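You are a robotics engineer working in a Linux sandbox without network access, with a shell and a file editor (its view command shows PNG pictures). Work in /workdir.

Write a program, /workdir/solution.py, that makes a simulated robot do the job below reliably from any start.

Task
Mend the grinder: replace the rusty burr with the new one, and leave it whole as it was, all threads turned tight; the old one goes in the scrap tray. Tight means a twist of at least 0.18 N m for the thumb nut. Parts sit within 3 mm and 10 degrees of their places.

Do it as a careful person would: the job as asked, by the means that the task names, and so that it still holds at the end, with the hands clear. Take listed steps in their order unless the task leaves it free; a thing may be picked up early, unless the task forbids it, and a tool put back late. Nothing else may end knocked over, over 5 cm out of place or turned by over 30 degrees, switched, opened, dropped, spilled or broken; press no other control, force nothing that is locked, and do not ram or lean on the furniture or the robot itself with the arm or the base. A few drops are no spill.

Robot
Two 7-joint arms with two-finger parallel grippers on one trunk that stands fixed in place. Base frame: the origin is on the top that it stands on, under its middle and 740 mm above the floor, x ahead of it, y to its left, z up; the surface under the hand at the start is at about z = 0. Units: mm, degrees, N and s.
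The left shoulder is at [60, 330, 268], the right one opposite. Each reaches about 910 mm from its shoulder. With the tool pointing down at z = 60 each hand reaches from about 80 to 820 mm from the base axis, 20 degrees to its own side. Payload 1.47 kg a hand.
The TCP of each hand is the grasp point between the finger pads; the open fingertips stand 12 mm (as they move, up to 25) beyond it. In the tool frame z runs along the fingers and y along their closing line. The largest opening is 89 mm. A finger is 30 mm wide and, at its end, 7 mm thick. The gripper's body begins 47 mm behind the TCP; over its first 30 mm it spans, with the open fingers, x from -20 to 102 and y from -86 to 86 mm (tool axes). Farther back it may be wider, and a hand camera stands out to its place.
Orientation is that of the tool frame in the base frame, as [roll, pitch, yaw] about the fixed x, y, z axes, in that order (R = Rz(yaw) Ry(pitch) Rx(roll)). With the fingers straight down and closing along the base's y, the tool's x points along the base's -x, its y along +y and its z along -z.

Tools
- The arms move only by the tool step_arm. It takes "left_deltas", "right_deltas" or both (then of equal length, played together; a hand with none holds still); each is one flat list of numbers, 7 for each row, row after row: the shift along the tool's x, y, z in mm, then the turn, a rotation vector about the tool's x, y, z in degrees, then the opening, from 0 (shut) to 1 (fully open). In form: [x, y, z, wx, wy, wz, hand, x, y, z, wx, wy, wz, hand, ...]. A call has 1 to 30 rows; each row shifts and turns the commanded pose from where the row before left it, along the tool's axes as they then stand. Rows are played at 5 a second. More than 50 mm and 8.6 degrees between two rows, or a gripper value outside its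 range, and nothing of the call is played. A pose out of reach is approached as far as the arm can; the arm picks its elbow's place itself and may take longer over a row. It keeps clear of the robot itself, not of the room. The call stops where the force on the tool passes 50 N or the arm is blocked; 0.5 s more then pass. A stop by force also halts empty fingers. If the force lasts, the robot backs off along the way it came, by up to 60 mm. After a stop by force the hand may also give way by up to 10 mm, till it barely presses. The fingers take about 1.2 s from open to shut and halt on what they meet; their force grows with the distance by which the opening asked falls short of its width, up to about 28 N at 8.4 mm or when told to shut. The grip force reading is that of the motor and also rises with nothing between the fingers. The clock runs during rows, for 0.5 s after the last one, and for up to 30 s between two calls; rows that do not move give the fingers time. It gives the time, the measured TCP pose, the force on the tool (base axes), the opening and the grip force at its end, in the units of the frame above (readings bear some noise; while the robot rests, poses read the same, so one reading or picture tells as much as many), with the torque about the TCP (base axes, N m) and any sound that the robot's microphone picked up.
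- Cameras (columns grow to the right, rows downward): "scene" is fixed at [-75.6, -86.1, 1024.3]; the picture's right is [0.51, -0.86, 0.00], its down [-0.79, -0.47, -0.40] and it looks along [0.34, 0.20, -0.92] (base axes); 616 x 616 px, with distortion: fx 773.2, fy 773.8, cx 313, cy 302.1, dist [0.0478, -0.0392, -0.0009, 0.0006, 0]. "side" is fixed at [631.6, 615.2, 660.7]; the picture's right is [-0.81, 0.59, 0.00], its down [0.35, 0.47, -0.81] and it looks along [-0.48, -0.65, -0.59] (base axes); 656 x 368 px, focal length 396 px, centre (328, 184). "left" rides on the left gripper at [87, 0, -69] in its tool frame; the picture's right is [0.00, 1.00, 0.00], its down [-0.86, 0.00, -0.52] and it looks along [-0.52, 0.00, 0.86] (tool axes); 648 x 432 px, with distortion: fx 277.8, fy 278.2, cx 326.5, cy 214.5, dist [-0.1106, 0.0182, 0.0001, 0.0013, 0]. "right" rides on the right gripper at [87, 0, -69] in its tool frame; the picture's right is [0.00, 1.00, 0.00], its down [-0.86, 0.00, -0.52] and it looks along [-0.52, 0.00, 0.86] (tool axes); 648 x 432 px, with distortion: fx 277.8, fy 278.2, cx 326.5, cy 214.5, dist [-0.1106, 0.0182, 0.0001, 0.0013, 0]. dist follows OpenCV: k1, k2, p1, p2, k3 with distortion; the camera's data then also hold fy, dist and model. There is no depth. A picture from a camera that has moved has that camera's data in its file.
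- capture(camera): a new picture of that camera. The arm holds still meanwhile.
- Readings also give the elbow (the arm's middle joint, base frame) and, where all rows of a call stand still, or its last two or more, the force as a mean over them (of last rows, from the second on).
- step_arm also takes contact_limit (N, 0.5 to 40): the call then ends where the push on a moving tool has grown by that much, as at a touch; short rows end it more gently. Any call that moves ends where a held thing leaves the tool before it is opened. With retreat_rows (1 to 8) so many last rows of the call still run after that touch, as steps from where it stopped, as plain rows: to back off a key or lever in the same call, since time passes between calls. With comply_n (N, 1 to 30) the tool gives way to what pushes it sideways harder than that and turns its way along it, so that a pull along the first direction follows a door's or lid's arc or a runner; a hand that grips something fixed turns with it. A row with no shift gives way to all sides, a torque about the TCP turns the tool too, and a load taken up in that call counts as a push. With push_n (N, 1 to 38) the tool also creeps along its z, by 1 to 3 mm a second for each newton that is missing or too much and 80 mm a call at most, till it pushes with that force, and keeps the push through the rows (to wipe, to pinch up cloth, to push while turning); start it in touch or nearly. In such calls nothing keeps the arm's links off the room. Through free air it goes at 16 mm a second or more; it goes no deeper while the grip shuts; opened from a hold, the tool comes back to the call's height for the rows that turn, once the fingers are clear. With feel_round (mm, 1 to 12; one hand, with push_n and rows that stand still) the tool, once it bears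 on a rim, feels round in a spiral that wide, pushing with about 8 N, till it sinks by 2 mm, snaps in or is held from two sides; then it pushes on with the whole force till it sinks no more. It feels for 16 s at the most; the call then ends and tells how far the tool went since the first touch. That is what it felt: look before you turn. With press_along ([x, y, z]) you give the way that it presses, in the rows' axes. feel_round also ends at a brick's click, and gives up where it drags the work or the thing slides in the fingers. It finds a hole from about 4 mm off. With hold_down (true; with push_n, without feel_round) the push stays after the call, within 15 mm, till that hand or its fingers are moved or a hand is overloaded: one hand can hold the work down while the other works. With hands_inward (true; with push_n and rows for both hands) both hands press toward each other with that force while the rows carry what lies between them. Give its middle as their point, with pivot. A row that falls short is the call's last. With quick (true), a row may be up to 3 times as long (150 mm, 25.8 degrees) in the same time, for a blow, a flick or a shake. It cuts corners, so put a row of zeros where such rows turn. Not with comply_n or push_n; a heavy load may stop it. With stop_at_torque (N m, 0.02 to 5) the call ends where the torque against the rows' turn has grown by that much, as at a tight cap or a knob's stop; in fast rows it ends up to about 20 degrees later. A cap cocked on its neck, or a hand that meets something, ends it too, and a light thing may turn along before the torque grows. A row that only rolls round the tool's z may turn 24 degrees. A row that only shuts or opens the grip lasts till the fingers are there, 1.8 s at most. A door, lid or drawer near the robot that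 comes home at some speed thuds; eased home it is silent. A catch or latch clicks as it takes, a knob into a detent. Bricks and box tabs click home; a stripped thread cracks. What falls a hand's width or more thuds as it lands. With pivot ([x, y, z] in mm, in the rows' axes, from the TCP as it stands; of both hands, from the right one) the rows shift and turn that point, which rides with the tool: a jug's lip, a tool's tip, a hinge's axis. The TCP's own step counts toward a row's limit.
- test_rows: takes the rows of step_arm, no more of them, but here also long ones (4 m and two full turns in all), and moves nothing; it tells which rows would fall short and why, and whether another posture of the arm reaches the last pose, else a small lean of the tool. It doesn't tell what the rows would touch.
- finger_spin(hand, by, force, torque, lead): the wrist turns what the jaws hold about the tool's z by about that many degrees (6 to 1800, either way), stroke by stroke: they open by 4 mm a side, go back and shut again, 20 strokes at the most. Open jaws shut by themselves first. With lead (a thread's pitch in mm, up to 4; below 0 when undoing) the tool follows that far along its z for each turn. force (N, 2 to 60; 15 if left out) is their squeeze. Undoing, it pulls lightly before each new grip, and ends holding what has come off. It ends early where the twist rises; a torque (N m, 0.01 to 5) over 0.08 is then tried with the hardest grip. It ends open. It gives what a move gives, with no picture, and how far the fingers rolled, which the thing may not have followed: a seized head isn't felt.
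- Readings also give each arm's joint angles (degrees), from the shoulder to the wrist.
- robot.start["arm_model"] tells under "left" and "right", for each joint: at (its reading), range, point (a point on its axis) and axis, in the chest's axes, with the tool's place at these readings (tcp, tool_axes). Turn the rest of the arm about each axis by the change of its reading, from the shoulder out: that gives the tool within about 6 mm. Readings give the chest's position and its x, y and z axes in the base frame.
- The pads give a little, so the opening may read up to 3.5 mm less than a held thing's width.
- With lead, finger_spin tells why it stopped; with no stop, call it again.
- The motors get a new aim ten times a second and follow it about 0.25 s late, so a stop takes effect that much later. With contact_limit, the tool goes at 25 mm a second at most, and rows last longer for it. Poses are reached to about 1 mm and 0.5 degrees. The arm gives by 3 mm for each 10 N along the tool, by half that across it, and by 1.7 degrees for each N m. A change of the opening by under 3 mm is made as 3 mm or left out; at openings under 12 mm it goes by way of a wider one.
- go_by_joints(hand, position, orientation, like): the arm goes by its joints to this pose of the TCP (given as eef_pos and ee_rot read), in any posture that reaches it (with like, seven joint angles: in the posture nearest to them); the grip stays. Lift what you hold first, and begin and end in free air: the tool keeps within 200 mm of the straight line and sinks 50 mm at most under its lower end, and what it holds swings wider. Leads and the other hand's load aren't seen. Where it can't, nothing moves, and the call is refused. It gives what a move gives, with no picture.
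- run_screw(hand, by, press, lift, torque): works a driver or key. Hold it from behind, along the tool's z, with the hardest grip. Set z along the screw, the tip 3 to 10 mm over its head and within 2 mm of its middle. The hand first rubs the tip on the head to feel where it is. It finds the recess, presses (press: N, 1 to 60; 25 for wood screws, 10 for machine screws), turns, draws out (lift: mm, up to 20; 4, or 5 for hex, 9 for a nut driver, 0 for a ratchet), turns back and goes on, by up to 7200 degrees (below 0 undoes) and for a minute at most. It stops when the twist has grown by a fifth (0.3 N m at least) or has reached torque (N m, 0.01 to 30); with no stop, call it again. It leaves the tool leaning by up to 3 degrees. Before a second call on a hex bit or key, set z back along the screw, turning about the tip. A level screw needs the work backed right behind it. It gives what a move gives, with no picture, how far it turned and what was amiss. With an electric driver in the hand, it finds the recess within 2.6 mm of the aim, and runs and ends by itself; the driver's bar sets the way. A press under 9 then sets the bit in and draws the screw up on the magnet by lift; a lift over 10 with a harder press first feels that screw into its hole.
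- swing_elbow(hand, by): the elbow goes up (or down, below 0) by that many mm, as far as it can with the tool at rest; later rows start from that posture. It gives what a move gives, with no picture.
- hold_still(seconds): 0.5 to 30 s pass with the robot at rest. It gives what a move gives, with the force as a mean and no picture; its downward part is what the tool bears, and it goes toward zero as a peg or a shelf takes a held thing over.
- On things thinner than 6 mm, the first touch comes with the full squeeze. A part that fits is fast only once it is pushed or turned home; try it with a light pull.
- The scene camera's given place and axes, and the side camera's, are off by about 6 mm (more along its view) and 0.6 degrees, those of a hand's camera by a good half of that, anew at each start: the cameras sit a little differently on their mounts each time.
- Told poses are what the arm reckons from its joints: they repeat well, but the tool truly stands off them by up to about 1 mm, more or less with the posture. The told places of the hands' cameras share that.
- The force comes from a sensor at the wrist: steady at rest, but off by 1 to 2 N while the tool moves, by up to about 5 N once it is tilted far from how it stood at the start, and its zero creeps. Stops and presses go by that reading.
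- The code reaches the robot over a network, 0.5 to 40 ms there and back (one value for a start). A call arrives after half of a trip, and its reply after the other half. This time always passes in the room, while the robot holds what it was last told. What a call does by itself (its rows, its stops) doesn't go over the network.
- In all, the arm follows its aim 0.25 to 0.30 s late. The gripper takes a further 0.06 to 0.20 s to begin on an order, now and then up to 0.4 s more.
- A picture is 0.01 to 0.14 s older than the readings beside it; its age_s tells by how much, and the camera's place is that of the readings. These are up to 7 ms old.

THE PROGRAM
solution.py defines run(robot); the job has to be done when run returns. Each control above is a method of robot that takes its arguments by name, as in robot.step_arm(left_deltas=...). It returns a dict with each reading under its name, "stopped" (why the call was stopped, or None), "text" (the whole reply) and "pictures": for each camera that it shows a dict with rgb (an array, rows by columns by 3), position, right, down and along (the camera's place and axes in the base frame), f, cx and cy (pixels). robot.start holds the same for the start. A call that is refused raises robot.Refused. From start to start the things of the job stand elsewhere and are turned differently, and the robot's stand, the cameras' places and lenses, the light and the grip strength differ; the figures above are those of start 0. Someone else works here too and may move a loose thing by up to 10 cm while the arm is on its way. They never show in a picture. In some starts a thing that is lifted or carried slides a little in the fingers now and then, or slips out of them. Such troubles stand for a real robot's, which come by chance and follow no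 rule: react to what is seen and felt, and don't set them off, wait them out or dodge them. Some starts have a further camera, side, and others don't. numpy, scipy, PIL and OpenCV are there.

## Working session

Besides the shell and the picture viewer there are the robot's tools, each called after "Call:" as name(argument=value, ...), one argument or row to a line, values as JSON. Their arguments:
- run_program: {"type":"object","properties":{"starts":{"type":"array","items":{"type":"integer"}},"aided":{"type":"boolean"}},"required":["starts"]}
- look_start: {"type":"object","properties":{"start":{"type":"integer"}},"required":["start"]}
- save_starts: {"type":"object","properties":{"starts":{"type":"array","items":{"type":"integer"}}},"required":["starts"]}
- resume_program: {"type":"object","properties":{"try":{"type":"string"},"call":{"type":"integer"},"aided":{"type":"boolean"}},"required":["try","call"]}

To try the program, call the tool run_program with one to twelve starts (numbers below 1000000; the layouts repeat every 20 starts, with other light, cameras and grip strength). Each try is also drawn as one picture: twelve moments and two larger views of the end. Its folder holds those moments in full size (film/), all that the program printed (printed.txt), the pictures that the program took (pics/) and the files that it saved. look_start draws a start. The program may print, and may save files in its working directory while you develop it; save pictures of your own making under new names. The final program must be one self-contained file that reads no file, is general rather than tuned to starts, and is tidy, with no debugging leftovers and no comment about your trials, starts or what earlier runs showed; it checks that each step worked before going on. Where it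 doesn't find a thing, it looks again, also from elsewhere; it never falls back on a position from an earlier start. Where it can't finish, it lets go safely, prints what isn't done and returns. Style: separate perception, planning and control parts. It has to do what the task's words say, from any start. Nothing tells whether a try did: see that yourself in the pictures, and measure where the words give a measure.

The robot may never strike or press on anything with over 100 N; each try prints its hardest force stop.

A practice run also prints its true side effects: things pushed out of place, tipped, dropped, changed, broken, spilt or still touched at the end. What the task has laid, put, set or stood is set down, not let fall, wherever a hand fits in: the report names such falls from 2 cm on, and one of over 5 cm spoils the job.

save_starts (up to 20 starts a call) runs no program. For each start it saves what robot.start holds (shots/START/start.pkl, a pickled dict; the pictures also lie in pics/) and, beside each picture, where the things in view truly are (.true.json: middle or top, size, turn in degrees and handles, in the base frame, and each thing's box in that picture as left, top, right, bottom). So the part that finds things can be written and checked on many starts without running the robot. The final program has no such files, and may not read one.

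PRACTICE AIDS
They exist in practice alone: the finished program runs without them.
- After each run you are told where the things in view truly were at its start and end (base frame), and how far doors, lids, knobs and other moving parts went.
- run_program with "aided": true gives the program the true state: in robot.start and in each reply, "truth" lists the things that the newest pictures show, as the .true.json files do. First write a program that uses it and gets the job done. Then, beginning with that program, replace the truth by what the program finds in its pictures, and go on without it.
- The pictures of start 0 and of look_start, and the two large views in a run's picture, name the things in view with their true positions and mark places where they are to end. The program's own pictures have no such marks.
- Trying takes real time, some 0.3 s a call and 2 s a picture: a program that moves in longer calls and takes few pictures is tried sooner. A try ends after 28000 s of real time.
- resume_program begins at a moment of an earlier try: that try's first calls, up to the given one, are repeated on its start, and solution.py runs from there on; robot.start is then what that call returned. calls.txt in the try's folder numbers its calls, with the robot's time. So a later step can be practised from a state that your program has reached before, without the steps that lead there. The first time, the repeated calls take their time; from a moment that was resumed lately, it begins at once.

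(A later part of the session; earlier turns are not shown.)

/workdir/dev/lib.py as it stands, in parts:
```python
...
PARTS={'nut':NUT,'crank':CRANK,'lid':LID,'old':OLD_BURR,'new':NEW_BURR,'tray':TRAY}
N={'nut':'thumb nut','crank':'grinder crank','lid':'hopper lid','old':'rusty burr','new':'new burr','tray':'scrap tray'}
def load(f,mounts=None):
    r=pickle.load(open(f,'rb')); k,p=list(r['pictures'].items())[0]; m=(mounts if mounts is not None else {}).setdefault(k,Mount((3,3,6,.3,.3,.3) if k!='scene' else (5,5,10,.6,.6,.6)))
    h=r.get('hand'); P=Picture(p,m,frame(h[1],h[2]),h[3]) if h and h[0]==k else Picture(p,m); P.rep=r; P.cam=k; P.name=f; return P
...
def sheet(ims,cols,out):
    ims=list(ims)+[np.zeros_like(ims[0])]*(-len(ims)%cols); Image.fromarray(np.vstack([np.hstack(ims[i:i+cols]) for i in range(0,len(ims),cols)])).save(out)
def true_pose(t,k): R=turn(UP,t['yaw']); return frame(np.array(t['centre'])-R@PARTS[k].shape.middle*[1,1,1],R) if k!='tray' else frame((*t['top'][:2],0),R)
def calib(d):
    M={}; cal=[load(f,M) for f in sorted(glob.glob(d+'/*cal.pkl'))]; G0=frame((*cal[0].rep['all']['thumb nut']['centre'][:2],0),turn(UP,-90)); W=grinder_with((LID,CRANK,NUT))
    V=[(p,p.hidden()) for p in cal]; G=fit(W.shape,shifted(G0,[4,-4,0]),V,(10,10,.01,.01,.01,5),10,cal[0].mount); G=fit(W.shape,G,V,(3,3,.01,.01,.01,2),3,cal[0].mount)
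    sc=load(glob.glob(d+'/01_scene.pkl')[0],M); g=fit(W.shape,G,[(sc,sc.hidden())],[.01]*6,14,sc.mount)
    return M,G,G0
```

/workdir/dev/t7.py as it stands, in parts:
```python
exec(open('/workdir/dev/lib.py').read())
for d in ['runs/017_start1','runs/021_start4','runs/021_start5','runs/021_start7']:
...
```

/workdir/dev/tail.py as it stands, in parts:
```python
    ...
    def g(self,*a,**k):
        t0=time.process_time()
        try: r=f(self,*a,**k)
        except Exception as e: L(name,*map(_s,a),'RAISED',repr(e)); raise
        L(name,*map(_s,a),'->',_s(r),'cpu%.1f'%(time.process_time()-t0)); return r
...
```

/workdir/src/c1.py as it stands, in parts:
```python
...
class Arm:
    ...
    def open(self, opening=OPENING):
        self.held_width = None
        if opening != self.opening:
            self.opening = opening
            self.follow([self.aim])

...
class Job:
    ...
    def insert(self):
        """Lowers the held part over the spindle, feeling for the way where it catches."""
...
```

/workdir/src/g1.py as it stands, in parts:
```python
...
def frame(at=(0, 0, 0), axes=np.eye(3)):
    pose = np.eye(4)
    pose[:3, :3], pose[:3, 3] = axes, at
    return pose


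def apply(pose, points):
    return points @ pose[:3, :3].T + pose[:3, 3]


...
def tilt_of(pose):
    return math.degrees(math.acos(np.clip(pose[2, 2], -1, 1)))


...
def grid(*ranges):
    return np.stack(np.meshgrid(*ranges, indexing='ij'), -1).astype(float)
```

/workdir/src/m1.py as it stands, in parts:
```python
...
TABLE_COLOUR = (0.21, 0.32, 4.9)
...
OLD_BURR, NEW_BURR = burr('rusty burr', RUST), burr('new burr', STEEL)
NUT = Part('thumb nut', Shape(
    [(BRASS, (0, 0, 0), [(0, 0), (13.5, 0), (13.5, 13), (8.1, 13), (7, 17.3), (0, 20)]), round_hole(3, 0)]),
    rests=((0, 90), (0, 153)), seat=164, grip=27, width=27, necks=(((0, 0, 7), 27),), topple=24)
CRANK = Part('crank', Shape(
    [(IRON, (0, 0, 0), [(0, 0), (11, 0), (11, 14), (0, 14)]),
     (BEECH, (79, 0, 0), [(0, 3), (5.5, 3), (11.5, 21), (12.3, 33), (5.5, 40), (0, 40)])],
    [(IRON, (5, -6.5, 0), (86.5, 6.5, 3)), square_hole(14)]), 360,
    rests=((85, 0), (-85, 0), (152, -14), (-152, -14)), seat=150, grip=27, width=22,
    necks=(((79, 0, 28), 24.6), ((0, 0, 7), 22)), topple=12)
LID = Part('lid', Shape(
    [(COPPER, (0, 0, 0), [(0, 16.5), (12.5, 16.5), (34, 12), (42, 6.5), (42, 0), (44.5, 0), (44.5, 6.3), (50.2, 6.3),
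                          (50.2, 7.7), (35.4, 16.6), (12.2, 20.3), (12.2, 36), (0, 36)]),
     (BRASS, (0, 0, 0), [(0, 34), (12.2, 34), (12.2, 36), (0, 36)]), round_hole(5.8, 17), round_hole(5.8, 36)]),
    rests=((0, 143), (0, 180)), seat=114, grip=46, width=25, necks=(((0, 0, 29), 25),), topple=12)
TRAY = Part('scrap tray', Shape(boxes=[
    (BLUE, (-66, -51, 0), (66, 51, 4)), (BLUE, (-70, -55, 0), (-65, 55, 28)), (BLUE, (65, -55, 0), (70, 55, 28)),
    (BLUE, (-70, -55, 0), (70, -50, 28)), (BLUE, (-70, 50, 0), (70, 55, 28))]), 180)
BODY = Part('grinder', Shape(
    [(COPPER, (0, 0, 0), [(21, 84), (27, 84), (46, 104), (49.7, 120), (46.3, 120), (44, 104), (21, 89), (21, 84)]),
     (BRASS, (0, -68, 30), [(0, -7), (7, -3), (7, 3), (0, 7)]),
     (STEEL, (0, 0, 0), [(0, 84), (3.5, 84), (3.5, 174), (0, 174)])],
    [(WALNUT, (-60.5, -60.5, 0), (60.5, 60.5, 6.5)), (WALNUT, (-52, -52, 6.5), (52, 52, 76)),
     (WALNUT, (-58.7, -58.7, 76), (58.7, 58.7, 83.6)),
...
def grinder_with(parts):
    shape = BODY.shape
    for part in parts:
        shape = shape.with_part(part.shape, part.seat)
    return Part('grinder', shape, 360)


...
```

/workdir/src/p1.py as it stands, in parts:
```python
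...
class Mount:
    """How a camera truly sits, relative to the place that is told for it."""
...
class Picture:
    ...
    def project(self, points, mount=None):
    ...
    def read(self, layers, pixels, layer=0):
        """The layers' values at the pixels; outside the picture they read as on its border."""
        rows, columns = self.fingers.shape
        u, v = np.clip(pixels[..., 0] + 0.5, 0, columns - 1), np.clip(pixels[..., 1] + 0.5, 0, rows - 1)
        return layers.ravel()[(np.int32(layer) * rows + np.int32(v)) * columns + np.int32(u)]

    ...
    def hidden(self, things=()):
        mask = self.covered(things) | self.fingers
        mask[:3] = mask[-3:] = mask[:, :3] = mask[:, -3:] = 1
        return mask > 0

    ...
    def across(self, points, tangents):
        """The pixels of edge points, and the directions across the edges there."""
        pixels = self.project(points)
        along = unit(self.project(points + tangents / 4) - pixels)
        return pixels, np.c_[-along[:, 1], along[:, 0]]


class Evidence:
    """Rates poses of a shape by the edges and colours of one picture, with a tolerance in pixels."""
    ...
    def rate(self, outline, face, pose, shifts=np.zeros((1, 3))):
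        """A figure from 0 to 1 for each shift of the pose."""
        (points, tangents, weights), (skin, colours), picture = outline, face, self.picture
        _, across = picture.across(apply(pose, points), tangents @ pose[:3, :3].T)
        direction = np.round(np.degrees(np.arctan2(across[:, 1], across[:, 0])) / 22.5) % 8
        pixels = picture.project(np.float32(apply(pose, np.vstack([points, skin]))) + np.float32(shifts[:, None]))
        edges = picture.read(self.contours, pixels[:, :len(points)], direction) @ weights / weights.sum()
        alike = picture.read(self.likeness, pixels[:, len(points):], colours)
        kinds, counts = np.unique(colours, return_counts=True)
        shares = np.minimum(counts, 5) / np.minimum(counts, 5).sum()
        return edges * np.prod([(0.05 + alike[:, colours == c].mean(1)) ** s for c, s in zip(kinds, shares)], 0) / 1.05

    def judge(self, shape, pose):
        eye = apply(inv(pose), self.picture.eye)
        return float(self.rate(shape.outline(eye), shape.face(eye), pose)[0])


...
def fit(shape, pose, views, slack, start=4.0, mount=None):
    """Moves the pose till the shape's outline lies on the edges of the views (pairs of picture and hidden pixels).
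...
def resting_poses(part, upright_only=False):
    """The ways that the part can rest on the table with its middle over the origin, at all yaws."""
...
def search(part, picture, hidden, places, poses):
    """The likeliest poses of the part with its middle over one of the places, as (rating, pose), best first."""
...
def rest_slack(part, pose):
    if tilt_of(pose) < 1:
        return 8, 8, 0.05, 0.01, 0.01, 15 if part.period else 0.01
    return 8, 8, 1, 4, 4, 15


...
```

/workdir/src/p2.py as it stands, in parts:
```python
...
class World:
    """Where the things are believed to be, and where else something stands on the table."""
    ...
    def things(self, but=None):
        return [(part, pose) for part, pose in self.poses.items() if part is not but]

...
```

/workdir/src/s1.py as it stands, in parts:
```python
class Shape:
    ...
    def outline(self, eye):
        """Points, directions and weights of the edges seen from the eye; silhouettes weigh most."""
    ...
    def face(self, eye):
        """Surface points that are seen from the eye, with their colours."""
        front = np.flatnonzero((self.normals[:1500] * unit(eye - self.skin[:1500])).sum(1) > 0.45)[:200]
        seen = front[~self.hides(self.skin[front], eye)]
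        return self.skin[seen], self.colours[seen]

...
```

```bash
cd /workdir && cat dev/tail.py dev/build.sh dev/lib.py; ls runs | tail -5; ls dev
```

```text
# ======== dev only
import pickle, time, traceback
_log=open('log.txt','w'); _n=[0]; _T={}; _J=[None]
_NAMES={'thumb nut':NUT,'grinder crank':CRANK,'hopper lid':LID,'rusty burr':OLD_BURR,'new burr':NEW_BURR}
def L(*a): print('%6.1f'%_t[0],*a,file=_log,flush=True)
_t=[0.]
def P(p): return '[%.1f %.1f %.1f y%.0f t%.0f]'%(*p[:3,3],bearing(p[:,0]),tilt_of(p))
def Q(p): return '[%.1f %.1f %.1f y%.0f l%.0f]'%(*p[:3,3],yaw_of(p),lean_of(p))
def _s(v):
    if isinstance(v,np.ndarray): return P(v) if v.shape==(4,4) else str(v.round(1))
    if isinstance(v,Part): return v.name
    if isinstance(v,(float,np.floating)): return '%.2f'%v
    if isinstance(v,Plan): return 'Plan(%s hold%s n%d)'%(v.goal,Q(v.grasp.hold),len(v.route))
    if isinstance(v,(list,tuple)): return '('+' '.join(_s(x) for x in v[:3])+')'
    if isinstance(v,Picture): return 'pic%d'%getattr(v,'n',-1)
    return str(v)[:60]
def _trace(cls,name):
    f=getattr(cls,name)
    def g(self,*a,**k):
        t0=time.process_time()
        try: r=f(self,*a,**k)
        except Exception as e: L(name,*map(_s,a),'RAISED',repr(e)); raise
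        L(name,*map(_s,a),'->',_s(r),'cpu%.1f'%(time.process_time()-t0)); return r
    setattr(cls,name,g)
for _c,_ns in ((World,'sightings sighting_on_spindle reconcile confirm place_grinder'),(Planner,'plan'),(Job,'find examine pick carry set_down insert stroke unscrew start_thread tighten on_thread calibrate spot swap_arms free_hand')):
    for _m in _ns.split():
        if hasattr(_c,_m): _trace(_c,_m)
_follow=Arm.follow
def _f2(self,path,**k):
    try: return _follow(self,path,**k)
    finally: L('   f%d'%len(path),k or '',Q(self.pose),'err',(self.pose-path[-1])[:3,3].round(1) if path else '','F',self.force,'Tz',self.torque[2],'w',self.width,(_J[0].robot.last.get('stopped') or '')[:70],_J[0].robot.inhand(self))
Arm.follow=_f2
_pinit=Picture.__init__
def _p2(self,shot,mount,tool=None,opening=0):
    _pinit(self,shot,mount,tool,opening); _n[0]+=1; self.n=_n[0]
    if _J[0]: pickle.dump(dict(shot=shot,mount=mount.pose,tool=tool,opening=opening,truth=dict(_T),poses={p.name:v for p,v in _J[0].world.poses.items()},solid=np.packbits(_J[0].world.solid)),open('p%03d.pkl'%_n[0],'wb'))
    L('picture',_n[0])
Picture.__init__=_p2
class _Robot:
    def __init__(s,r): s.r=r; s.start=r.start; s.Refused=r.Refused; s.last={}; s.tests=0; s.up(r.start)
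    def up(s,rep):
        _t[0]=rep.get('t',_t[0])
        for t in rep.get('truth') or []: _T[t['name']]={**_T.get(t['name'],{}),**t}
        if 'heard' in rep.get('text',''): L('HEARD',re.findall('heard.*',rep['text']))
    def inhand(s,arm):
        j=_J[0]
        if not j.held or not _T: return ''
        part,g=j.held; t=[_T.get(n) for n,p in _NAMES.items() if p is part][0]
        return t and 'true-believed %s tilt %s yaw %s'%((np.array(t['centre'])-apply(arm.pose@inv(g.hold),part.shape.middle)).round(1),t['tilt'],t['yaw'])
    def __getattr__(s,n):
        def call(**k):
            rep=getattr(s.r,n)(**k); s.up(rep)
            if n=='test_rows':
                s.tests+=1; m=re.search(r'.{0,60}\(row \d+:.{0,110}',rep['text'])
                if m: L('      test:',m.group(0))
            else: s.last=rep
            if n=='go_by_joints': L(n,k['hand'],rep['stopped'])
            return rep
        return call
def run(robot):
    t0=time.time(); r=_Robot(robot); j=_J[0]=Job(r)
    try: MAIN(j)
    except Exception: L(traceback.format_exc()); print(traceback.format_exc()[-900:])
    print('t %.0f real %.0f cpu %.0f pics %d tests %d'%(_t[0],time.time()-t0,time.process_time(),_n[0],r.tests))
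def MAIN(j): j.run()
cd /workdir; cat src/g1.py src/s1.py src/m1.py src/p1.py src/p2.py src/n1.py src/c1.py "$@" > solution.py; python -c "import solution" && wc -l solution.py
import os
for _f in os.environ.get('SRC','g1 s1 m1 p1 p2 n1 c1').split(): exec(compile(open('/workdir/src/%s.py'%_f).read(),_f,'exec'))
import pickle,glob,json,time,sys
from PIL import Image
PARTS={'nut':NUT,'crank':CRANK,'lid':LID,'old':OLD_BURR,'new':NEW_BURR,'tray':TRAY}
N={'nut':'thumb nut','crank':'grinder crank','lid':'hopper lid','old':'rusty burr','new':'new burr','tray':'scrap tray'}
def load(f,mounts=None):
    r=pickle.load(open(f,'rb')); k,p=list(r['pictures'].items())[0]; m=(mounts if mounts is not None else {}).setdefault(k,Mount((3,3,6,.3,.3,.3) if k!='scene' else (5,5,10,.6,.6,.6)))
    h=r.get('hand'); P=Picture(p,m,frame(h[1],h[2]),h[3]) if h and h[0]==k else Picture(p,m); P.rep=r; P.cam=k; P.name=f; return P
def overlay(pic,items,size=300,pad=1.3,text=''):
    uvs=[];ws=[]
    for shape,pose in items:
        P,T,W=shape.outline(apply(inv(pose),pic.eye)); uvs.append(pic.project(apply(pose,P))); ws.append(W)
    uv=np.vstack(uvs); W=np.concatenate(ws); c=(uv.max(0)+uv.min(0))/2; h=min((uv.max(0)-uv.min(0)).max()/2*pad+3,400); k=size/2/h
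    A=np.array([[k,0,size/2-k*c[0]],[0,k,size/2-k*c[1]]],float); im=cv2.warpAffine(pic.rgb,A,(size,size),flags=cv2.INTER_CUBIC); im=np.uint8(255*(im/255.)**.8)
    for q,w in zip(uv*k+A[:,2],W): cv2.circle(im,tuple(np.int32(q*16).tolist()),14,(0,255,0) if w==1 else (0,200,255),-1,cv2.LINE_AA,4)
    cv2.putText(im,getattr(pic,'name','')[9:-4]+' '+text,(3,12),0,.4,(255,255,0),1); return im
def sheet(ims,cols,out):
    ims=list(ims)+[np.zeros_like(ims[0])]*(-len(ims)%cols); Image.fromarray(np.vstack([np.hstack(ims[i:i+cols]) for i in range(0,len(ims),cols)])).save(out)
def true_pose(t,k): R=turn(UP,t['yaw']); return frame(np.array(t['centre'])-R@PARTS[k].shape.middle*[1,1,1],R) if k!='tray' else frame((*t['top'][:2],0),R)
def calib(d):
    M={}; cal=[load(f,M) for f in sorted(glob.glob(d+'/*cal.pkl'))]; G0=frame((*cal[0].rep['all']['thumb nut']['centre'][:2],0),turn(UP,-90)); W=grinder_with((LID,CRANK,NUT))
    V=[(p,p.hidden()) for p in cal]; G=fit(W.shape,shifted(G0,[4,-4,0]),V,(10,10,.01,.01,.01,5),10,cal[0].mount); G=fit(W.shape,G,V,(3,3,.01,.01,.01,2),3,cal[0].mount)
    sc=load(glob.glob(d+'/01_scene.pkl')[0],M); g=fit(W.shape,G,[(sc,sc.hidden())],[.01]*6,14,sc.mount)
    return M,G,G0
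023_start12
023_start13
023_start8
023_start9
024_start0
a1.py
a2.py
base.py
build.sh
crop.py
e1.py
e10.py
e11.py
e12.py
e13.py
e14.py
e15.py
e2.py
e3.py
e4.py
e5.py
e6.py
e7.py
e8.py
e9.py
eng0.py
h0.py
h1.py
lay.py
lib.py
pk2png.py
sheet.py
t1.py
t2.py
t3.py
t4.py
t5.py
t6.py
t7.py
tail.py
```

```bash
cd /workdir/runs/024_start0 && grep -v test: log.txt | grep -v '   f' | cut -c1-200 | tail -60; cat printed.txt | tail; grep test: log.txt | tail -300 | cut -c1-200 | awk '{$1="";print}' | sed 's/[0-9]\+/N/g' | sort | uniq -c | sort -rn | head
```

```text
  29.6 picture 6
  29.6 place_grinder [270.6 119.6 -0.0 y-90 t0] -> None cpu0.0
  29.6 calibrate -> (pic3 pic4 pic5) cpu1.6
  29.6 sightings scrap tray pic1 [270.6 119.6  -0. ] 520 True -> ((0.23 [295.7 -124.3 -0.0 y85 t0]) (0.20 [221.9 -130.7 0.0 y175 t0]) (0.18 [288.5 -106.1 -0.0 y-1 t0])) cpu0.4
  29.6 sightings scrap tray pic2 [270.6 119.6  -0. ] 520 True -> ((0.26 [224.8 -110.4 0.0 y171 t0]) (0.23 [225.2 -132.7 -0.0 y176 t0]) (0.20 [294.6 -110.8 -0.0 y17 t0])) cpu0.5
  29.6 sightings scrap tray pic3 [270.6 119.6  -0. ] 520 True -> ((0.10 [-41.9 -78.3 -0.0 y107 t0]) (0.10 [-54.9 -75.3 -0.0 y114 t0]) (0.09 [-84.1 -65.7 0.0 y23 t0])) cpu0.5
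  29.6 sightings scrap tray pic4 [270.6 119.6  -0. ] 520 True -> ((0.21 [294.3 -98.7 0.0 y1 t0]) (0.18 [225.7 -144.1 -0.0 y73 t0]) (0.17 [284.6 -79.9 -0.0 y24 t0])) cpu0.7
  29.6 sightings scrap tray pic5 [270.6 119.6  -0. ] 520 True -> ((0.20 [213.7 -127.2 0.0 y171 t0]) (0.20 [257.3 -70.3 -0.0 y76 t0]) (0.20 [223.8 -97.3 0.0 y164 t0])) cpu0.4
  29.6 sightings scrap tray pic6 [270.6 119.6  -0. ] 520 True -> ((0.12 [-44.1 -38.3 0.0 y89 t0]) (0.10 [-68.9 -66.1 0.0 y98 t0]) (0.09 [-47.4 -53.0 -0.0 y52 t0])) cpu0.4
  29.6 spot scrap tray (pic1 pic2 pic3) -> None cpu2.8
  29.6 sightings new burr pic1 [270.6 119.6  -0. ] 520 True -> ((0.70 [151.6 -12.8 1.0 y33 t0]) (0.32 [446.9 -8.4 1.0 y14 t0]) (0.31 [30.3 -30.5 1.0 y84 t0])) cpu1.1
  29.6 sightings new burr pic2 [270.6 119.6  -0. ] 520 True -> ((0.46 [660.8 -145.9 1.0 y39 t0]) (0.35 [-22.2 25.8 1.0 y61 t0]) (0.33 [-6.0 36.5 1.0 y27 t0])) cpu1.0
  29.6 sightings new burr pic3 [270.6 119.6  -0. ] 520 True -> ((0.37 [-24.1 28.5 1.0 y48 t0]) (0.33 [37.7 -263.6 1.0 y85 t0]) (0.29 [125.6 -308.6 1.0 y61 t0])) cpu1.1
  29.6 sightings new burr pic4 [270.6 119.6  -0. ] 520 True -> ((0.34 [1.7 41.5 1.0 y36 t0]) (0.34 [30.2 -31.3 1.0 y37 t0]) (0.33 [45.4 -25.7 1.0 y-0 t0])) cpu1.1
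  29.6 sightings new burr pic5 [270.6 119.6  -0. ] 520 True -> ((0.54 [152.4 -11.7 1.0 y28 t0]) (0.31 [441.6 127.5 1.0 y2 t0]) (0.30 [502.3 226.6 1.0 y73 t0])) cpu1.1
  29.6 sightings new burr pic6 [270.6 119.6  -0. ] 520 True -> ((0.48 [151.9 -11.9 1.0 y14 t0]) (0.34 [-24.8 24.3 1.0 y57 t0]) (0.31 [48.5 -8.1 1.0 y0 t0])) cpu1.0
  29.6 spot new burr (pic1 pic2 pic3) -> None cpu6.5
  29.6 plan thumb nut aside [277.6 127.2 250.0 y115 t180] -> Plan(aside hold[-0.0 0.0 27.0 y45 l0] n4) cpu0.3
  46.8 pick thumb nut Plan(aside hold[-0.0 0.0 27.0 y45 l0] n4) -> True cpu0.0
  46.8 stroke -> (-150 120) cpu0.1
  59.0 on_thread -> True cpu0.0
  69.9 on_thread -> True cpu0.0
  81.1 on_thread -> True cpu0.0
  93.1 on_thread -> True cpu0.0
 102.8 on_thread -> True cpu0.0
 112.5 on_thread -> True cpu0.0
 123.0 on_thread -> True cpu0.0
 135.1 on_thread -> True cpu0.0
 145.9 on_thread -> False cpu0.0
 147.3 unscrew -> None cpu0.2
 150.6 carry aside -> [130.6 119.6 28.0 y-165 t180] cpu0.2
 155.7 picture 7
 155.7 confirm thumb nut pic7 -> [132.1 119.6 -0.0 y-30 t0] cpu0.1
 155.7 set_down aside -> None cpu0.4
 155.7 plan crank aside [130.6 119.6 72.5 y-165 t180] -> Plan(aside hold[-0.0 0.0 27.0 y-0 l0] n19) cpu0.2
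 165.3 pick crank Plan(aside hold[-0.0 0.0 27.0 y-0 l0] n19) -> True cpu0.0
 169.4 carry aside -> [210.7 294.5 27.0 y60 t180] cpu0.2
 175.9 picture 8
 175.9 confirm crank pic8 -> [212.8 295.1 -0.0 y-119 t0] cpu0.1
 175.9 set_down aside -> None cpu0.4
 175.9 plan lid aside [210.7 294.5 70.7 y60 t180] -> Plan(aside hold[-0.0 0.0 46.0 y-45 l0] n10) cpu0.3
 184.9 pick lid Plan(aside hold[-0.0 0.0 46.0 y-45 l0] n10) -> True cpu0.0
 189.9 carry aside -> [30.7 159.6 46.0 y15 t180] cpu0.3
 195.7 picture 9
 195.7 confirm lid pic9 -> None cpu0.2
 195.7 set_down aside RAISED Mishap('it did not stay where it was set down')
 197.1 free_hand -> None cpu0.0
 197.1 picture 10
 197.1 sightings lid pic10 [ 30.6 159.6  -0. ] 250 -> ((0.19 [33.0 159.5 0.0 y-0 t0]) (0.15 [17.7 158.8 36.1 y176 t141]) (0.13 [23.2 138.4 35.8 y14 t140])) cpu0.7
 197.1 find lid RAISED Mishap('it is not to be seen')
 201.0 free_hand -> None cpu0.0
 201.0 picture 11
 201.0 sightings lid pic11 [ 30.6 159.6  -0. ] 250 -> ((0.23 [33.0 159.4 0.0 y-0 t0]) (0.21 [26.0 146.0 36.2 y-129 t142]) (0.18 [17.8 159.5 36.2 y174 t141])) cpu0.7
 201.0 find lid RAISED Mishap('it is not to be seen')
 205.0 free_hand -> None cpu0.0
 205.0 picture 12
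 205.0 sightings lid pic12 [ 30.6 159.6  -0. ] 250 -> ((0.42 [33.0 159.3 0.0 y0 t0]) (0.26 [21.2 152.3 36.2 y-154 t142]) (0.21 [20.7 163.4 36.9 y145 t145])) cpu0.7
 205.0 find lid RAISED Mishap('it is not to be seen')
 208.6 free_hand RAISED Mishap('the arm was stopped (out of reach)')
 209.4 free_hand RAISED Mishap('the arm was stopped (out of reach)')
lid: it did not stay where it was set down
lid: it is not to be seen
lid: it is not to be seen
lid: it is not to be seen
Stopped: the arm was stopped (out of reach). Not done: take the lid off; put the rusty burr in the scrap tray; fit the new burr; fit the lid; fit the crank; fit the thumb nut.
The hand could not be drawn clear: the arm was stopped (out of reach).
t 209 real 301 cpu 21 pics 12 tests 316
     71  test: right hand would fall short: row N, N (row N: the arm would meet the other arm; short by N.N mm and N.N degrees; another posture of the arm reaches the la
     33  test: right hand would fall short: row N, N, N, N, N (row N: the arm would meet the other arm; short by N.N mm and N.N degrees; another posture of the arm reaches the la
     30  test: right hand would fall short: row N, N, N, N, N, N (row N: the arm would meet the other arm; short by N.N mm and N.N degrees; another posture of the arm reaches the la
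     26  test: right hand would fall short: row N, N, N, N, N, N (row N: the arm would meet the other arm; short by N.N mm and N.N degrees; another posture of the arm reaches the las
     16  test: right hand would fall short: row N, N, N, N (row N: the arm would meet the other arm; short by N.N mm and N.N degrees; another posture of the arm reaches the la
     10  test: right hand would fall short: row N, N, N, N, N, N, N (row N: the arm would meet the other arm; short by N.N mm and N.N degrees; another posture of the arm reaches the la
     10  test: N, N, N, N, N, N, N, N, N, N, N, N, N, N, N (row N: the arm would meet the other arm; short by N.N mm and N.N degrees; another posture of the arm reaches the la
      9  test: rt: row N, N, N, N, N, N, N, N, N, N, N, N, N, N (row N: the arm would meet the other arm; short by N.N mm and N.N degrees; another posture of the arm reaches the la
      9  test: hand would fall short: row N, N, N, N, N, N, N, N, N (row N: the arm would meet the other arm; short by N.N mm and N.N degrees; no clear posture reaches the last pose fr
      8  test: right hand would fall short: row N, N, N, N, N (row N: the arm would meet the other arm; short by N.N mm and N.N degrees; no clear posture reaches the last pose fr
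```

```bash
cd /workdir && cat > dev/v.py <<'EOF'
# view dumped pictures with the believed poses: python dev/v.py RUNDIR n1 n2 ...
import sys; sys.path.insert(0,'/workdir/dev')
from lib import *
NAMES={p.name:p for p in (NUT,CRANK,LID,OLD_BURR,NEW_BURR,TRAY,BODY)}
def lp(d,n):
    r=pickle.load(open('%s/p%03d.pkl'%(d,n),'rb')); m=Mount((3,3,6,.3,.3,.3)); m.pose=r['mount']
    p=Picture(r['shot'],m,r['tool'],r['opening']); p.r=r; p.name='         p%03d.pkl'%n
    w=World(); w.poses={NAMES[k]:v for k,v in r['poses'].items()}; w.solid=np.unpackbits(r['solid'])[:w.solid.size].reshape(w.solid.shape).astype(bool)
    return p,w
def draw(p,w):
    im=np.uint8(255*(p.rgb/255.)**.8).copy()
    for part,pose in w.things():
        P,T,W=part.shape.outline(apply(inv(pose),p.eye))
        for q in p.project(apply(pose,P)):
            if abs(q).max()<2000: cv2.circle(im,tuple(np.int32(q*16).tolist()),8,(0,255,0),-1,cv2.LINE_AA,4)
    cv2.putText(im,p.name[9:13],(3,14),0,.5,(255,255,0),1)
    return cv2.resize(im,(648,432)) if im.shape[:2]!=(432,648) else im
if __name__=='__main__':
    d=glob.glob('/workdir/runs/'+sys.argv[1]+'*')[0]
    sheet([draw(*lp(d,int(n))) for n in sys.argv[2:]],2,'/tmp/v.png')
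EOF
python dev/v.py 024 9 12 7 8
```

```text
(no output)
```

View /tmp/v.png

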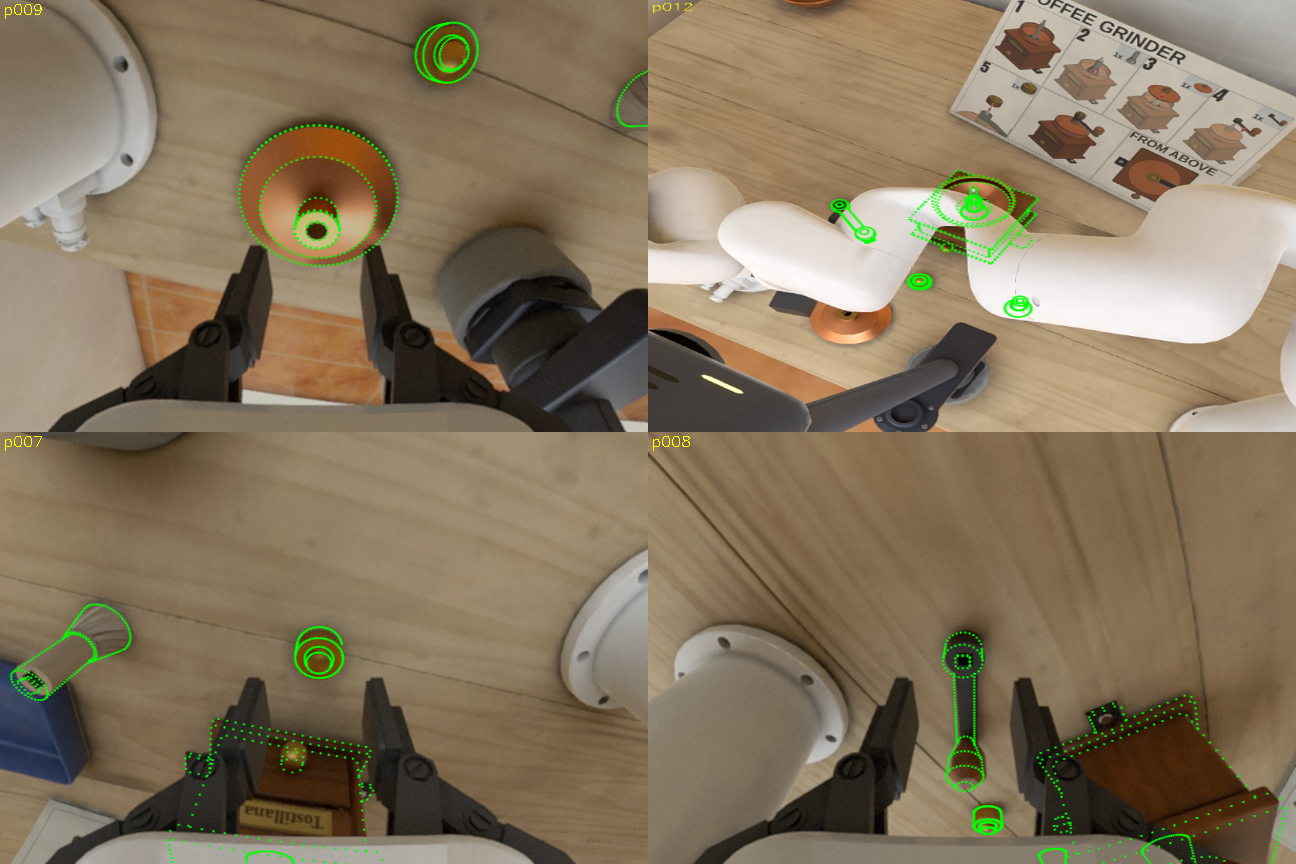

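```bash
cd /workdir && cat > /tmp/x.py <<'EOF'
import sys; sys.path.insert(0,'/workdir/dev')
from v import *
for n in (9,10,11):
    p,w=lp('runs/024_start0',n)
    pose=frame((33,159.5,0)); hid=p.hidden(w.things(LID))
    pose=fit(LID.shape,pose,[(p,hid)],rest_slack(LID,pose))
    E=Evidence(p,hid,1); eye=apply(inv(pose),p.eye)
    skin,col=LID.shape.face(eye); px=p.project(np.float32(apply(pose,skin)))
    al=p.read(E.likeness,px,col)
    red, green, blue = cv2.split(np.log(np.float32(cv2.GaussianBlur(p.rgb, (0, 0), 0.8)) + 8))
    hues = np.dstack([red - green, green - blue, green])
    some, table = hues[::3, ::3].reshape(-1, 3), np.float32(TABLE_COLOUR)
    for width in (1.6, 1.0, 0.7):
        near = some[(abs(some - table) < width * np.array([0.1, 0.14, 0.5])).all(1)]
        table = np.median(near, 0) if len(near) > 200 else table
    print(n,E.judge(LID.shape,pose),'table',table)
    for c in set(col):
        h=hues[np.int32(px[col==c][:,1]),np.int32(px[col==c][:,0])]-table
        print(c,(col==c).sum(),al[col==c].mean(),h.mean(0),h.std(0))
    P_,T_,W_=LID.shape.outline(eye); _,ac=p.across(apply(pose,P_),T_@pose[:3,:3].T); d=np.round(np.degrees(np.arctan2(ac[:,1],ac[:,0]))/22.5)%8
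    e=p.read(E.contours,p.project(apply(pose,P_)),d); print('edges',e@W_/W_.sum(), e[W_==1].mean(), e[W_<1].mean(), (W_==1).sum(), (W_<1).sum())
EOF
python /tmp/x.py
```

```text
9 0.3093192518510816 table [0.16623545 0.30010462 4.644391  ]
8 4 0.49264857 [ 0.34163153  0.64488167 -1.180465  ] [0.10536072 0.09572485 0.18394399]
1 8 0.09047572 [-0.06974322  0.21282041  0.47379893] [0.06966931 0.05794692 0.14628233]
2 173 0.73915297 [ 0.3894028   0.39240482 -0.32098538] [0.16598357 0.309139   0.42191732]
edges 0.8484071616762308 0.8407258 0.87153846 159 132
10 0.18591334374869864 table [0.20509529 0.31943083 4.8598123 ]
8 3 0.21430473 [-0.06067594 -0.11792883  0.16383743] [0.13905227 0.22615886 0.6130322 ]
1 7 0.67834437 [ 0.11509091  0.30363396 -0.26209068] [0.1573791  0.34534085 0.46795225]
2 189 0.33241582 [ 0.02297408 -0.09491894  0.176481  ] [0.24345633 0.25368404 0.545037  ]
edges 0.433881153328097 0.4230722 0.4623545 157 149
11 0.2324183730182492 table [0.2047944 0.3184538 4.8520303]
8 3 0.22239906 [-0.05157137 -0.09880701  0.03917964] [0.13652968 0.24070093 0.55126554]
1 7 0.70572644 [ 0.1565233  0.3718267 -0.3234306] [0.14165924 0.31548986 0.41890872]
2 189 0.41371915 [ 0.07385522 -0.03900983  0.13368024] [0.25511435 0.26883832 0.53885674]
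edges 0.49310931122745916 0.4756687 0.53905195 157 149
```

```bash
cd /workdir && head -c 2600 runs/024_start0/log.txt | grep -v test: | cut -c1-160; grep -n "go_by_joints\|^def \|like" dev/a1.py | head -40; sed -n 1,60p dev/t5.py
```

```text
   4.2 go_by_joints left None
   7.8 go_by_joints right None
   9.1    f1  [370.2 -560.0 399.9 y143 l0] err [ 0.4  0.5 -0.2] F [ 0.1  0.  -0.1] Tz -0.01 w 43.5  
   9.1 picture 1
  16.2    f17  [334.7 0.1 397.7 y-130 l0] err [-1.7  0.7 -2.3] F [ 0.  -0.2 -0.1] Tz 0.0 w 43.5  
  16.2 picture 2
  18.6    f8  [275.1 127.0 247.1 y-115 l1] err [-2.5 -0.2 -2.9] F [ 0.  -0.2  0.1] Tz 0.0 w 43.5  
  18.6 picture 3
  21.8    f13  [276.0 126.7 246.9 y145 l1] err [-1.6 -0.5 -3.1] F [ 0.   0.4 -0.4] Tz 0.0 w 43.5  
  21.8 picture 4
  27.6    f26  [275.8 126.7 247.0 y-15 l0] err [-1.8 -0.5 -3. ] F [-0.1 -0.2  0. ] Tz 0.0 w 43.5  
  27.6 picture 5
  29.6    f7  [276.0 126.6 246.9 y-65 l1] err [-1.6 -0.6 -3.1] F [ 0.  -0.2 -0.2] Tz -0.01 w 43.5  
  29.6 picture 6
  29.6 place_grinder [270.6 119.6 -0.0 y-90 t0] -> None cpu0.0
  29.6 calibrate -> (pic3 pic4 pic5) cpu1.6
  29.6 sightings scrap tray pic1 [270.6 119.6  -0. ] 520 True -> ((0.23 [295.7 -124.3 -0.0 y85 t0]) (0.20 [221.9 -130.7 0.0 y175 t0]) (0.18 [288.5 -106.1 -0.0 y
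  29.6 sightings scrap tray pic2 [270.6 119.6  -0. ] 520 True -> ((0.26 [224.8 -110.4 0.0 y171 t0]) (0.23 [225.2 -132.7 -0.0 y176 t0]) (0.20 [294.6 -110.8 -0.0 
  29.6 sightings scrap tray pic3 [270.6 119.6  -0. ] 520 True -> ((0.10 [-41.9 -78.3 -0.0 y107 t0]) (0.10 [-54.9 -75.3 -0.0 y114 t0]) (0.09 [-84.1 -65.7 0.0 y23
  29.6 sightings scrap tray pic4 [270.6 119.6  -0. ] 520 True -> ((0.21 [294.3 -98.7 0.0 y1 t0]) (0.18 [225.7 -144.1 -0.0 y73 t0]) (0.17 [284.6 -79.9 -0.0 y24 t
  29.6 sightings scrap tray pic5 [270.6 119.6  -0. ] 520 True -> ((0.20 [213.7 -127.2 0.0 y171 t0]) (0.20 [257.3 -70.3 -0.0 y76 t0]) (0.20 [223.8 -97.3 0.0 y164
  29.6 sightings scrap tray pic6 [270.6 119.6  -0. ] 520 True -> ((0.12 [-44.1 -38.3 0.0 y89 t0]) (0.10 [-68.9 -66.1 0.0 y98 t0]) (0.09 [-47.4 -53.0 -0.0 y52 t0
  29.6 spot scrap tray (pic1 pic2 pic3) -> None cpu2.8
  29.6 sightings new burr pic1 [270.6 119.6  -0. ] 520 True -> ((0.70 [151.6 -12.8 1.0 y33 t0]) (0.32 [446.9 -8.4 1.0 y14 t0]) (0.31 [30.3 -30.5 1.0 y84 t0])) c
  29.6 sightings new burr pic2 [270.6 119.6  -0. ] 520 True -> ((0.46 [660.8 -145.9 1.0 y39 t0]) (0.35 [-22.2 25.8 1.0 y61 t0]) (0.33 [-6.0 36.5 1.0 y27 t0])) c
  29.6 sightings new burr pic3 [270.6 119.6  -0. ] 520 True -> ((0.37 [-24.1 28.5 1.0 y48 t0]) (0.33 [37.7 -263.6 1.0 y85 t0]) (0.29 [125.6 -308.6 1.0 y61 t0]))
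  29.6 sightings new burr pic4 [270.6 119.6  -0. ] 520 True -> ((0.34 [1.7 41.5 1.0 y36 t0]) (0.34 [30.2 -31.3 1.0 y37 t0]) (0.33 [45.4
5:def wrap(a, period=360.0): return (a + period/2) % period - period/2
6:def about(axis, deg): return Rot.from_euler(axis, deg, degrees=True).as_matrix()
7:def down(yaw): return about('z', yaw) @ DOWN
8:def yaw_of(R): return math.degrees(math.atan2(-R[0,1], R[1,1]))
9:def unit(deg): return np.array([math.cos(math.radians(deg)), math.sin(math.radians(deg))])
94:def upd(rep):
98:def pose(k):
102:def run(robot):
105:def job(robot):
111:        try: h.note(robot.go_by_joints(hand=h.side,position=p,orientation=[180,0,wrap(h.yaw_for(p,0)+180)],like=[85,-45,-70,100,-40,110,0] if h is O else [-36,-10,0,100,0,100,0])); h.aim,h.aimR=np.array(p,float),down(h.yaw_for(p,0))
exec(open('/workdir/dev/lib.py').read())
ims=[]
for d in sys.argv[1:]:
    t0=time.time(); M,G,G0=calib(d); print(d,'G err',(G-G0)[:2,3].round(2),round(bearing(G[:,0])+90,2),'%.1fs'%(time.time()-t0))
    fs=sorted(glob.glob(d+'/*lost*.pkl'))
    for i,f in enumerate(fs):
        k=next((g[:-4].split('_')[-1] for g in fs[i:] if not g.endswith('lost.pkl')),None)
        if not k: continue
        p=load(f,M); t=p.rep['all'][N[k]]; tt=load([g for g in fs if g.endswith(k+'.pkl')][0]).rep['all'][N[k]]; c=np.array(tt['centre'],float)
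        if c[2]>50: continue
        things=[(grinder_with((LID,) if k in('nut','crank') else ()),G),(TRAY,true_pose(p.rep['all']['scrap tray'],'tray'))]
        places=grid(np.arange(40,440,4),np.arange(-300,420,4),[0]).reshape(-1,3); places=places[norm(places[:,:2]-c[:2],axis=1)<200]
        t0=time.time(); R=search(PARTS[k],p,p.hidden(things),places,resting_poses(PARTS[k])); dt=time.time()-t0
        e=[norm(apply(P,PARTS[k].shape.middle)-c) for s,P in R]
        print(f[9:-4],p.cam[0],k,'t%d'%tt['tilt'],' '.join('%.2f/%.0f/t%.0f'%(s,x,tilt_of(P)) for (s,P),x in list(zip(R,e))[:3]),'| false %.2f'%max([s for (s,P),x in zip(R,e) if x>25]+[0]),'%.1fs'%dt)
        if R: ims.append(overlay(p,[(PARTS[k].shape,R[0][1])],200,text='%.2f'%R[0][0]))
sheet(ims,10,'tmp/a.png')
```

```bash
cd /workdir && cat > dev/t8.py <<'EOF'
exec(open('/workdir/dev/lib.py').read())
rows=[]
for d in sorted(glob.glob('runs/023_*'))+sorted(glob.glob('runs/021_*')):
    M,G,G0=calib(d)
    fs=sorted(glob.glob(d+'/*lost*.pkl'))
    for i,f in enumerate(fs):
        k=next((g[:-4].split('_')[-1] for g in fs[i:] if not g.endswith('lost.pkl')),None)
        if not k: continue
        p=load(f,M)
        if p.cam=='scene': continue
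        tt=load([g for g in fs if g.endswith(k+'.pkl')][0]).rep['all'][N[k]]; c=np.array(tt['centre'],float)
        if c[2]>50: continue
        things=[(grinder_with((LID,) if k in('nut','crank') else ()),G),(TRAY,true_pose(p.rep['all']['scrap tray'],'tray'))]
        places=grid(np.arange(40,440,4),np.arange(-300,420,4),[0]).reshape(-1,3); places=places[norm(places[:,:2]-c[:2],axis=1)<200]
        R=search(PARTS[k],p,p.hidden(things),places,resting_poses(PARTS[k]))
        e=[norm(apply(P,PARTS[k].shape.middle)-c) for s,P in R]
        rows.append((k,max([s for (s,P),x in zip(R,e) if x<=25]+[0]),max([s for (s,P),x in zip(R,e) if x>25]+[0]),R and e[0]<25 and abs(tilt_of(R[0][1])-tt['tilt'])<25))
for k in PARTS:
    r=[x for x in rows if x[0]==k]
    if r: print(k,len(r),'true',np.percentile([x[1] for x in r],[10,30,50,90]).round(2),'false',np.percentile([x[2] for x in r],[50,90,100]).round(2),'right',np.mean([bool(x[3]) for x in r]).round(2))
EOF
(python dev/t8.py > /tmp/a.txt &) ; sleep 1; python - <<'EOF'
import re
s=open('/workdir/src/p1.py').read()
s=s.replace("shares = np.minimum(counts, 5) / np.minimum(counts, 5).sum()","shares = np.sqrt(counts) / np.sqrt(counts).sum()")
open('/workdir/src/p1.py','w').write(s)
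EOF
time python dev/t8.py; cat /tmp/a.txt
```

```text
nut 24 true [0.63 0.69 0.74 0.86] false [0. 0. 0.] right 0.88
crank 24 true [0.21 0.71 0.81 0.89] false [0.12 0.27 0.36] right 0.96
lid 12 true [0.58 0.61 0.64 0.75] false [0. 0. 0.] right 0.83
old 12 true [0.54 0.62 0.69 0.81] false [0.27 0.32 0.42] right 0.92
new 12 true [0.6  0.65 0.69 0.81] false [0.45 0.47 0.52] right 1.0
nut 24 true [0.59 0.68 0.74 0.86] false [0. 0. 0.] right 0.88
crank 24 true [0.24 0.7  0.81 0.9 ] false [0.13 0.3  0.4 ] right 0.96
lid 12 true [0.49 0.55 0.61 0.72] false [0. 0. 0.] right 0.75
old 12 true [0.54 0.63 0.69 0.82] false [0.3  0.34 0.36] right 0.92
new 12 true [0.6  0.64 0.68 0.81] false [0.45 0.49 0.52] right 1.0
real	1m42.185s
user	1m39.944s
sys	0m0.928s
```

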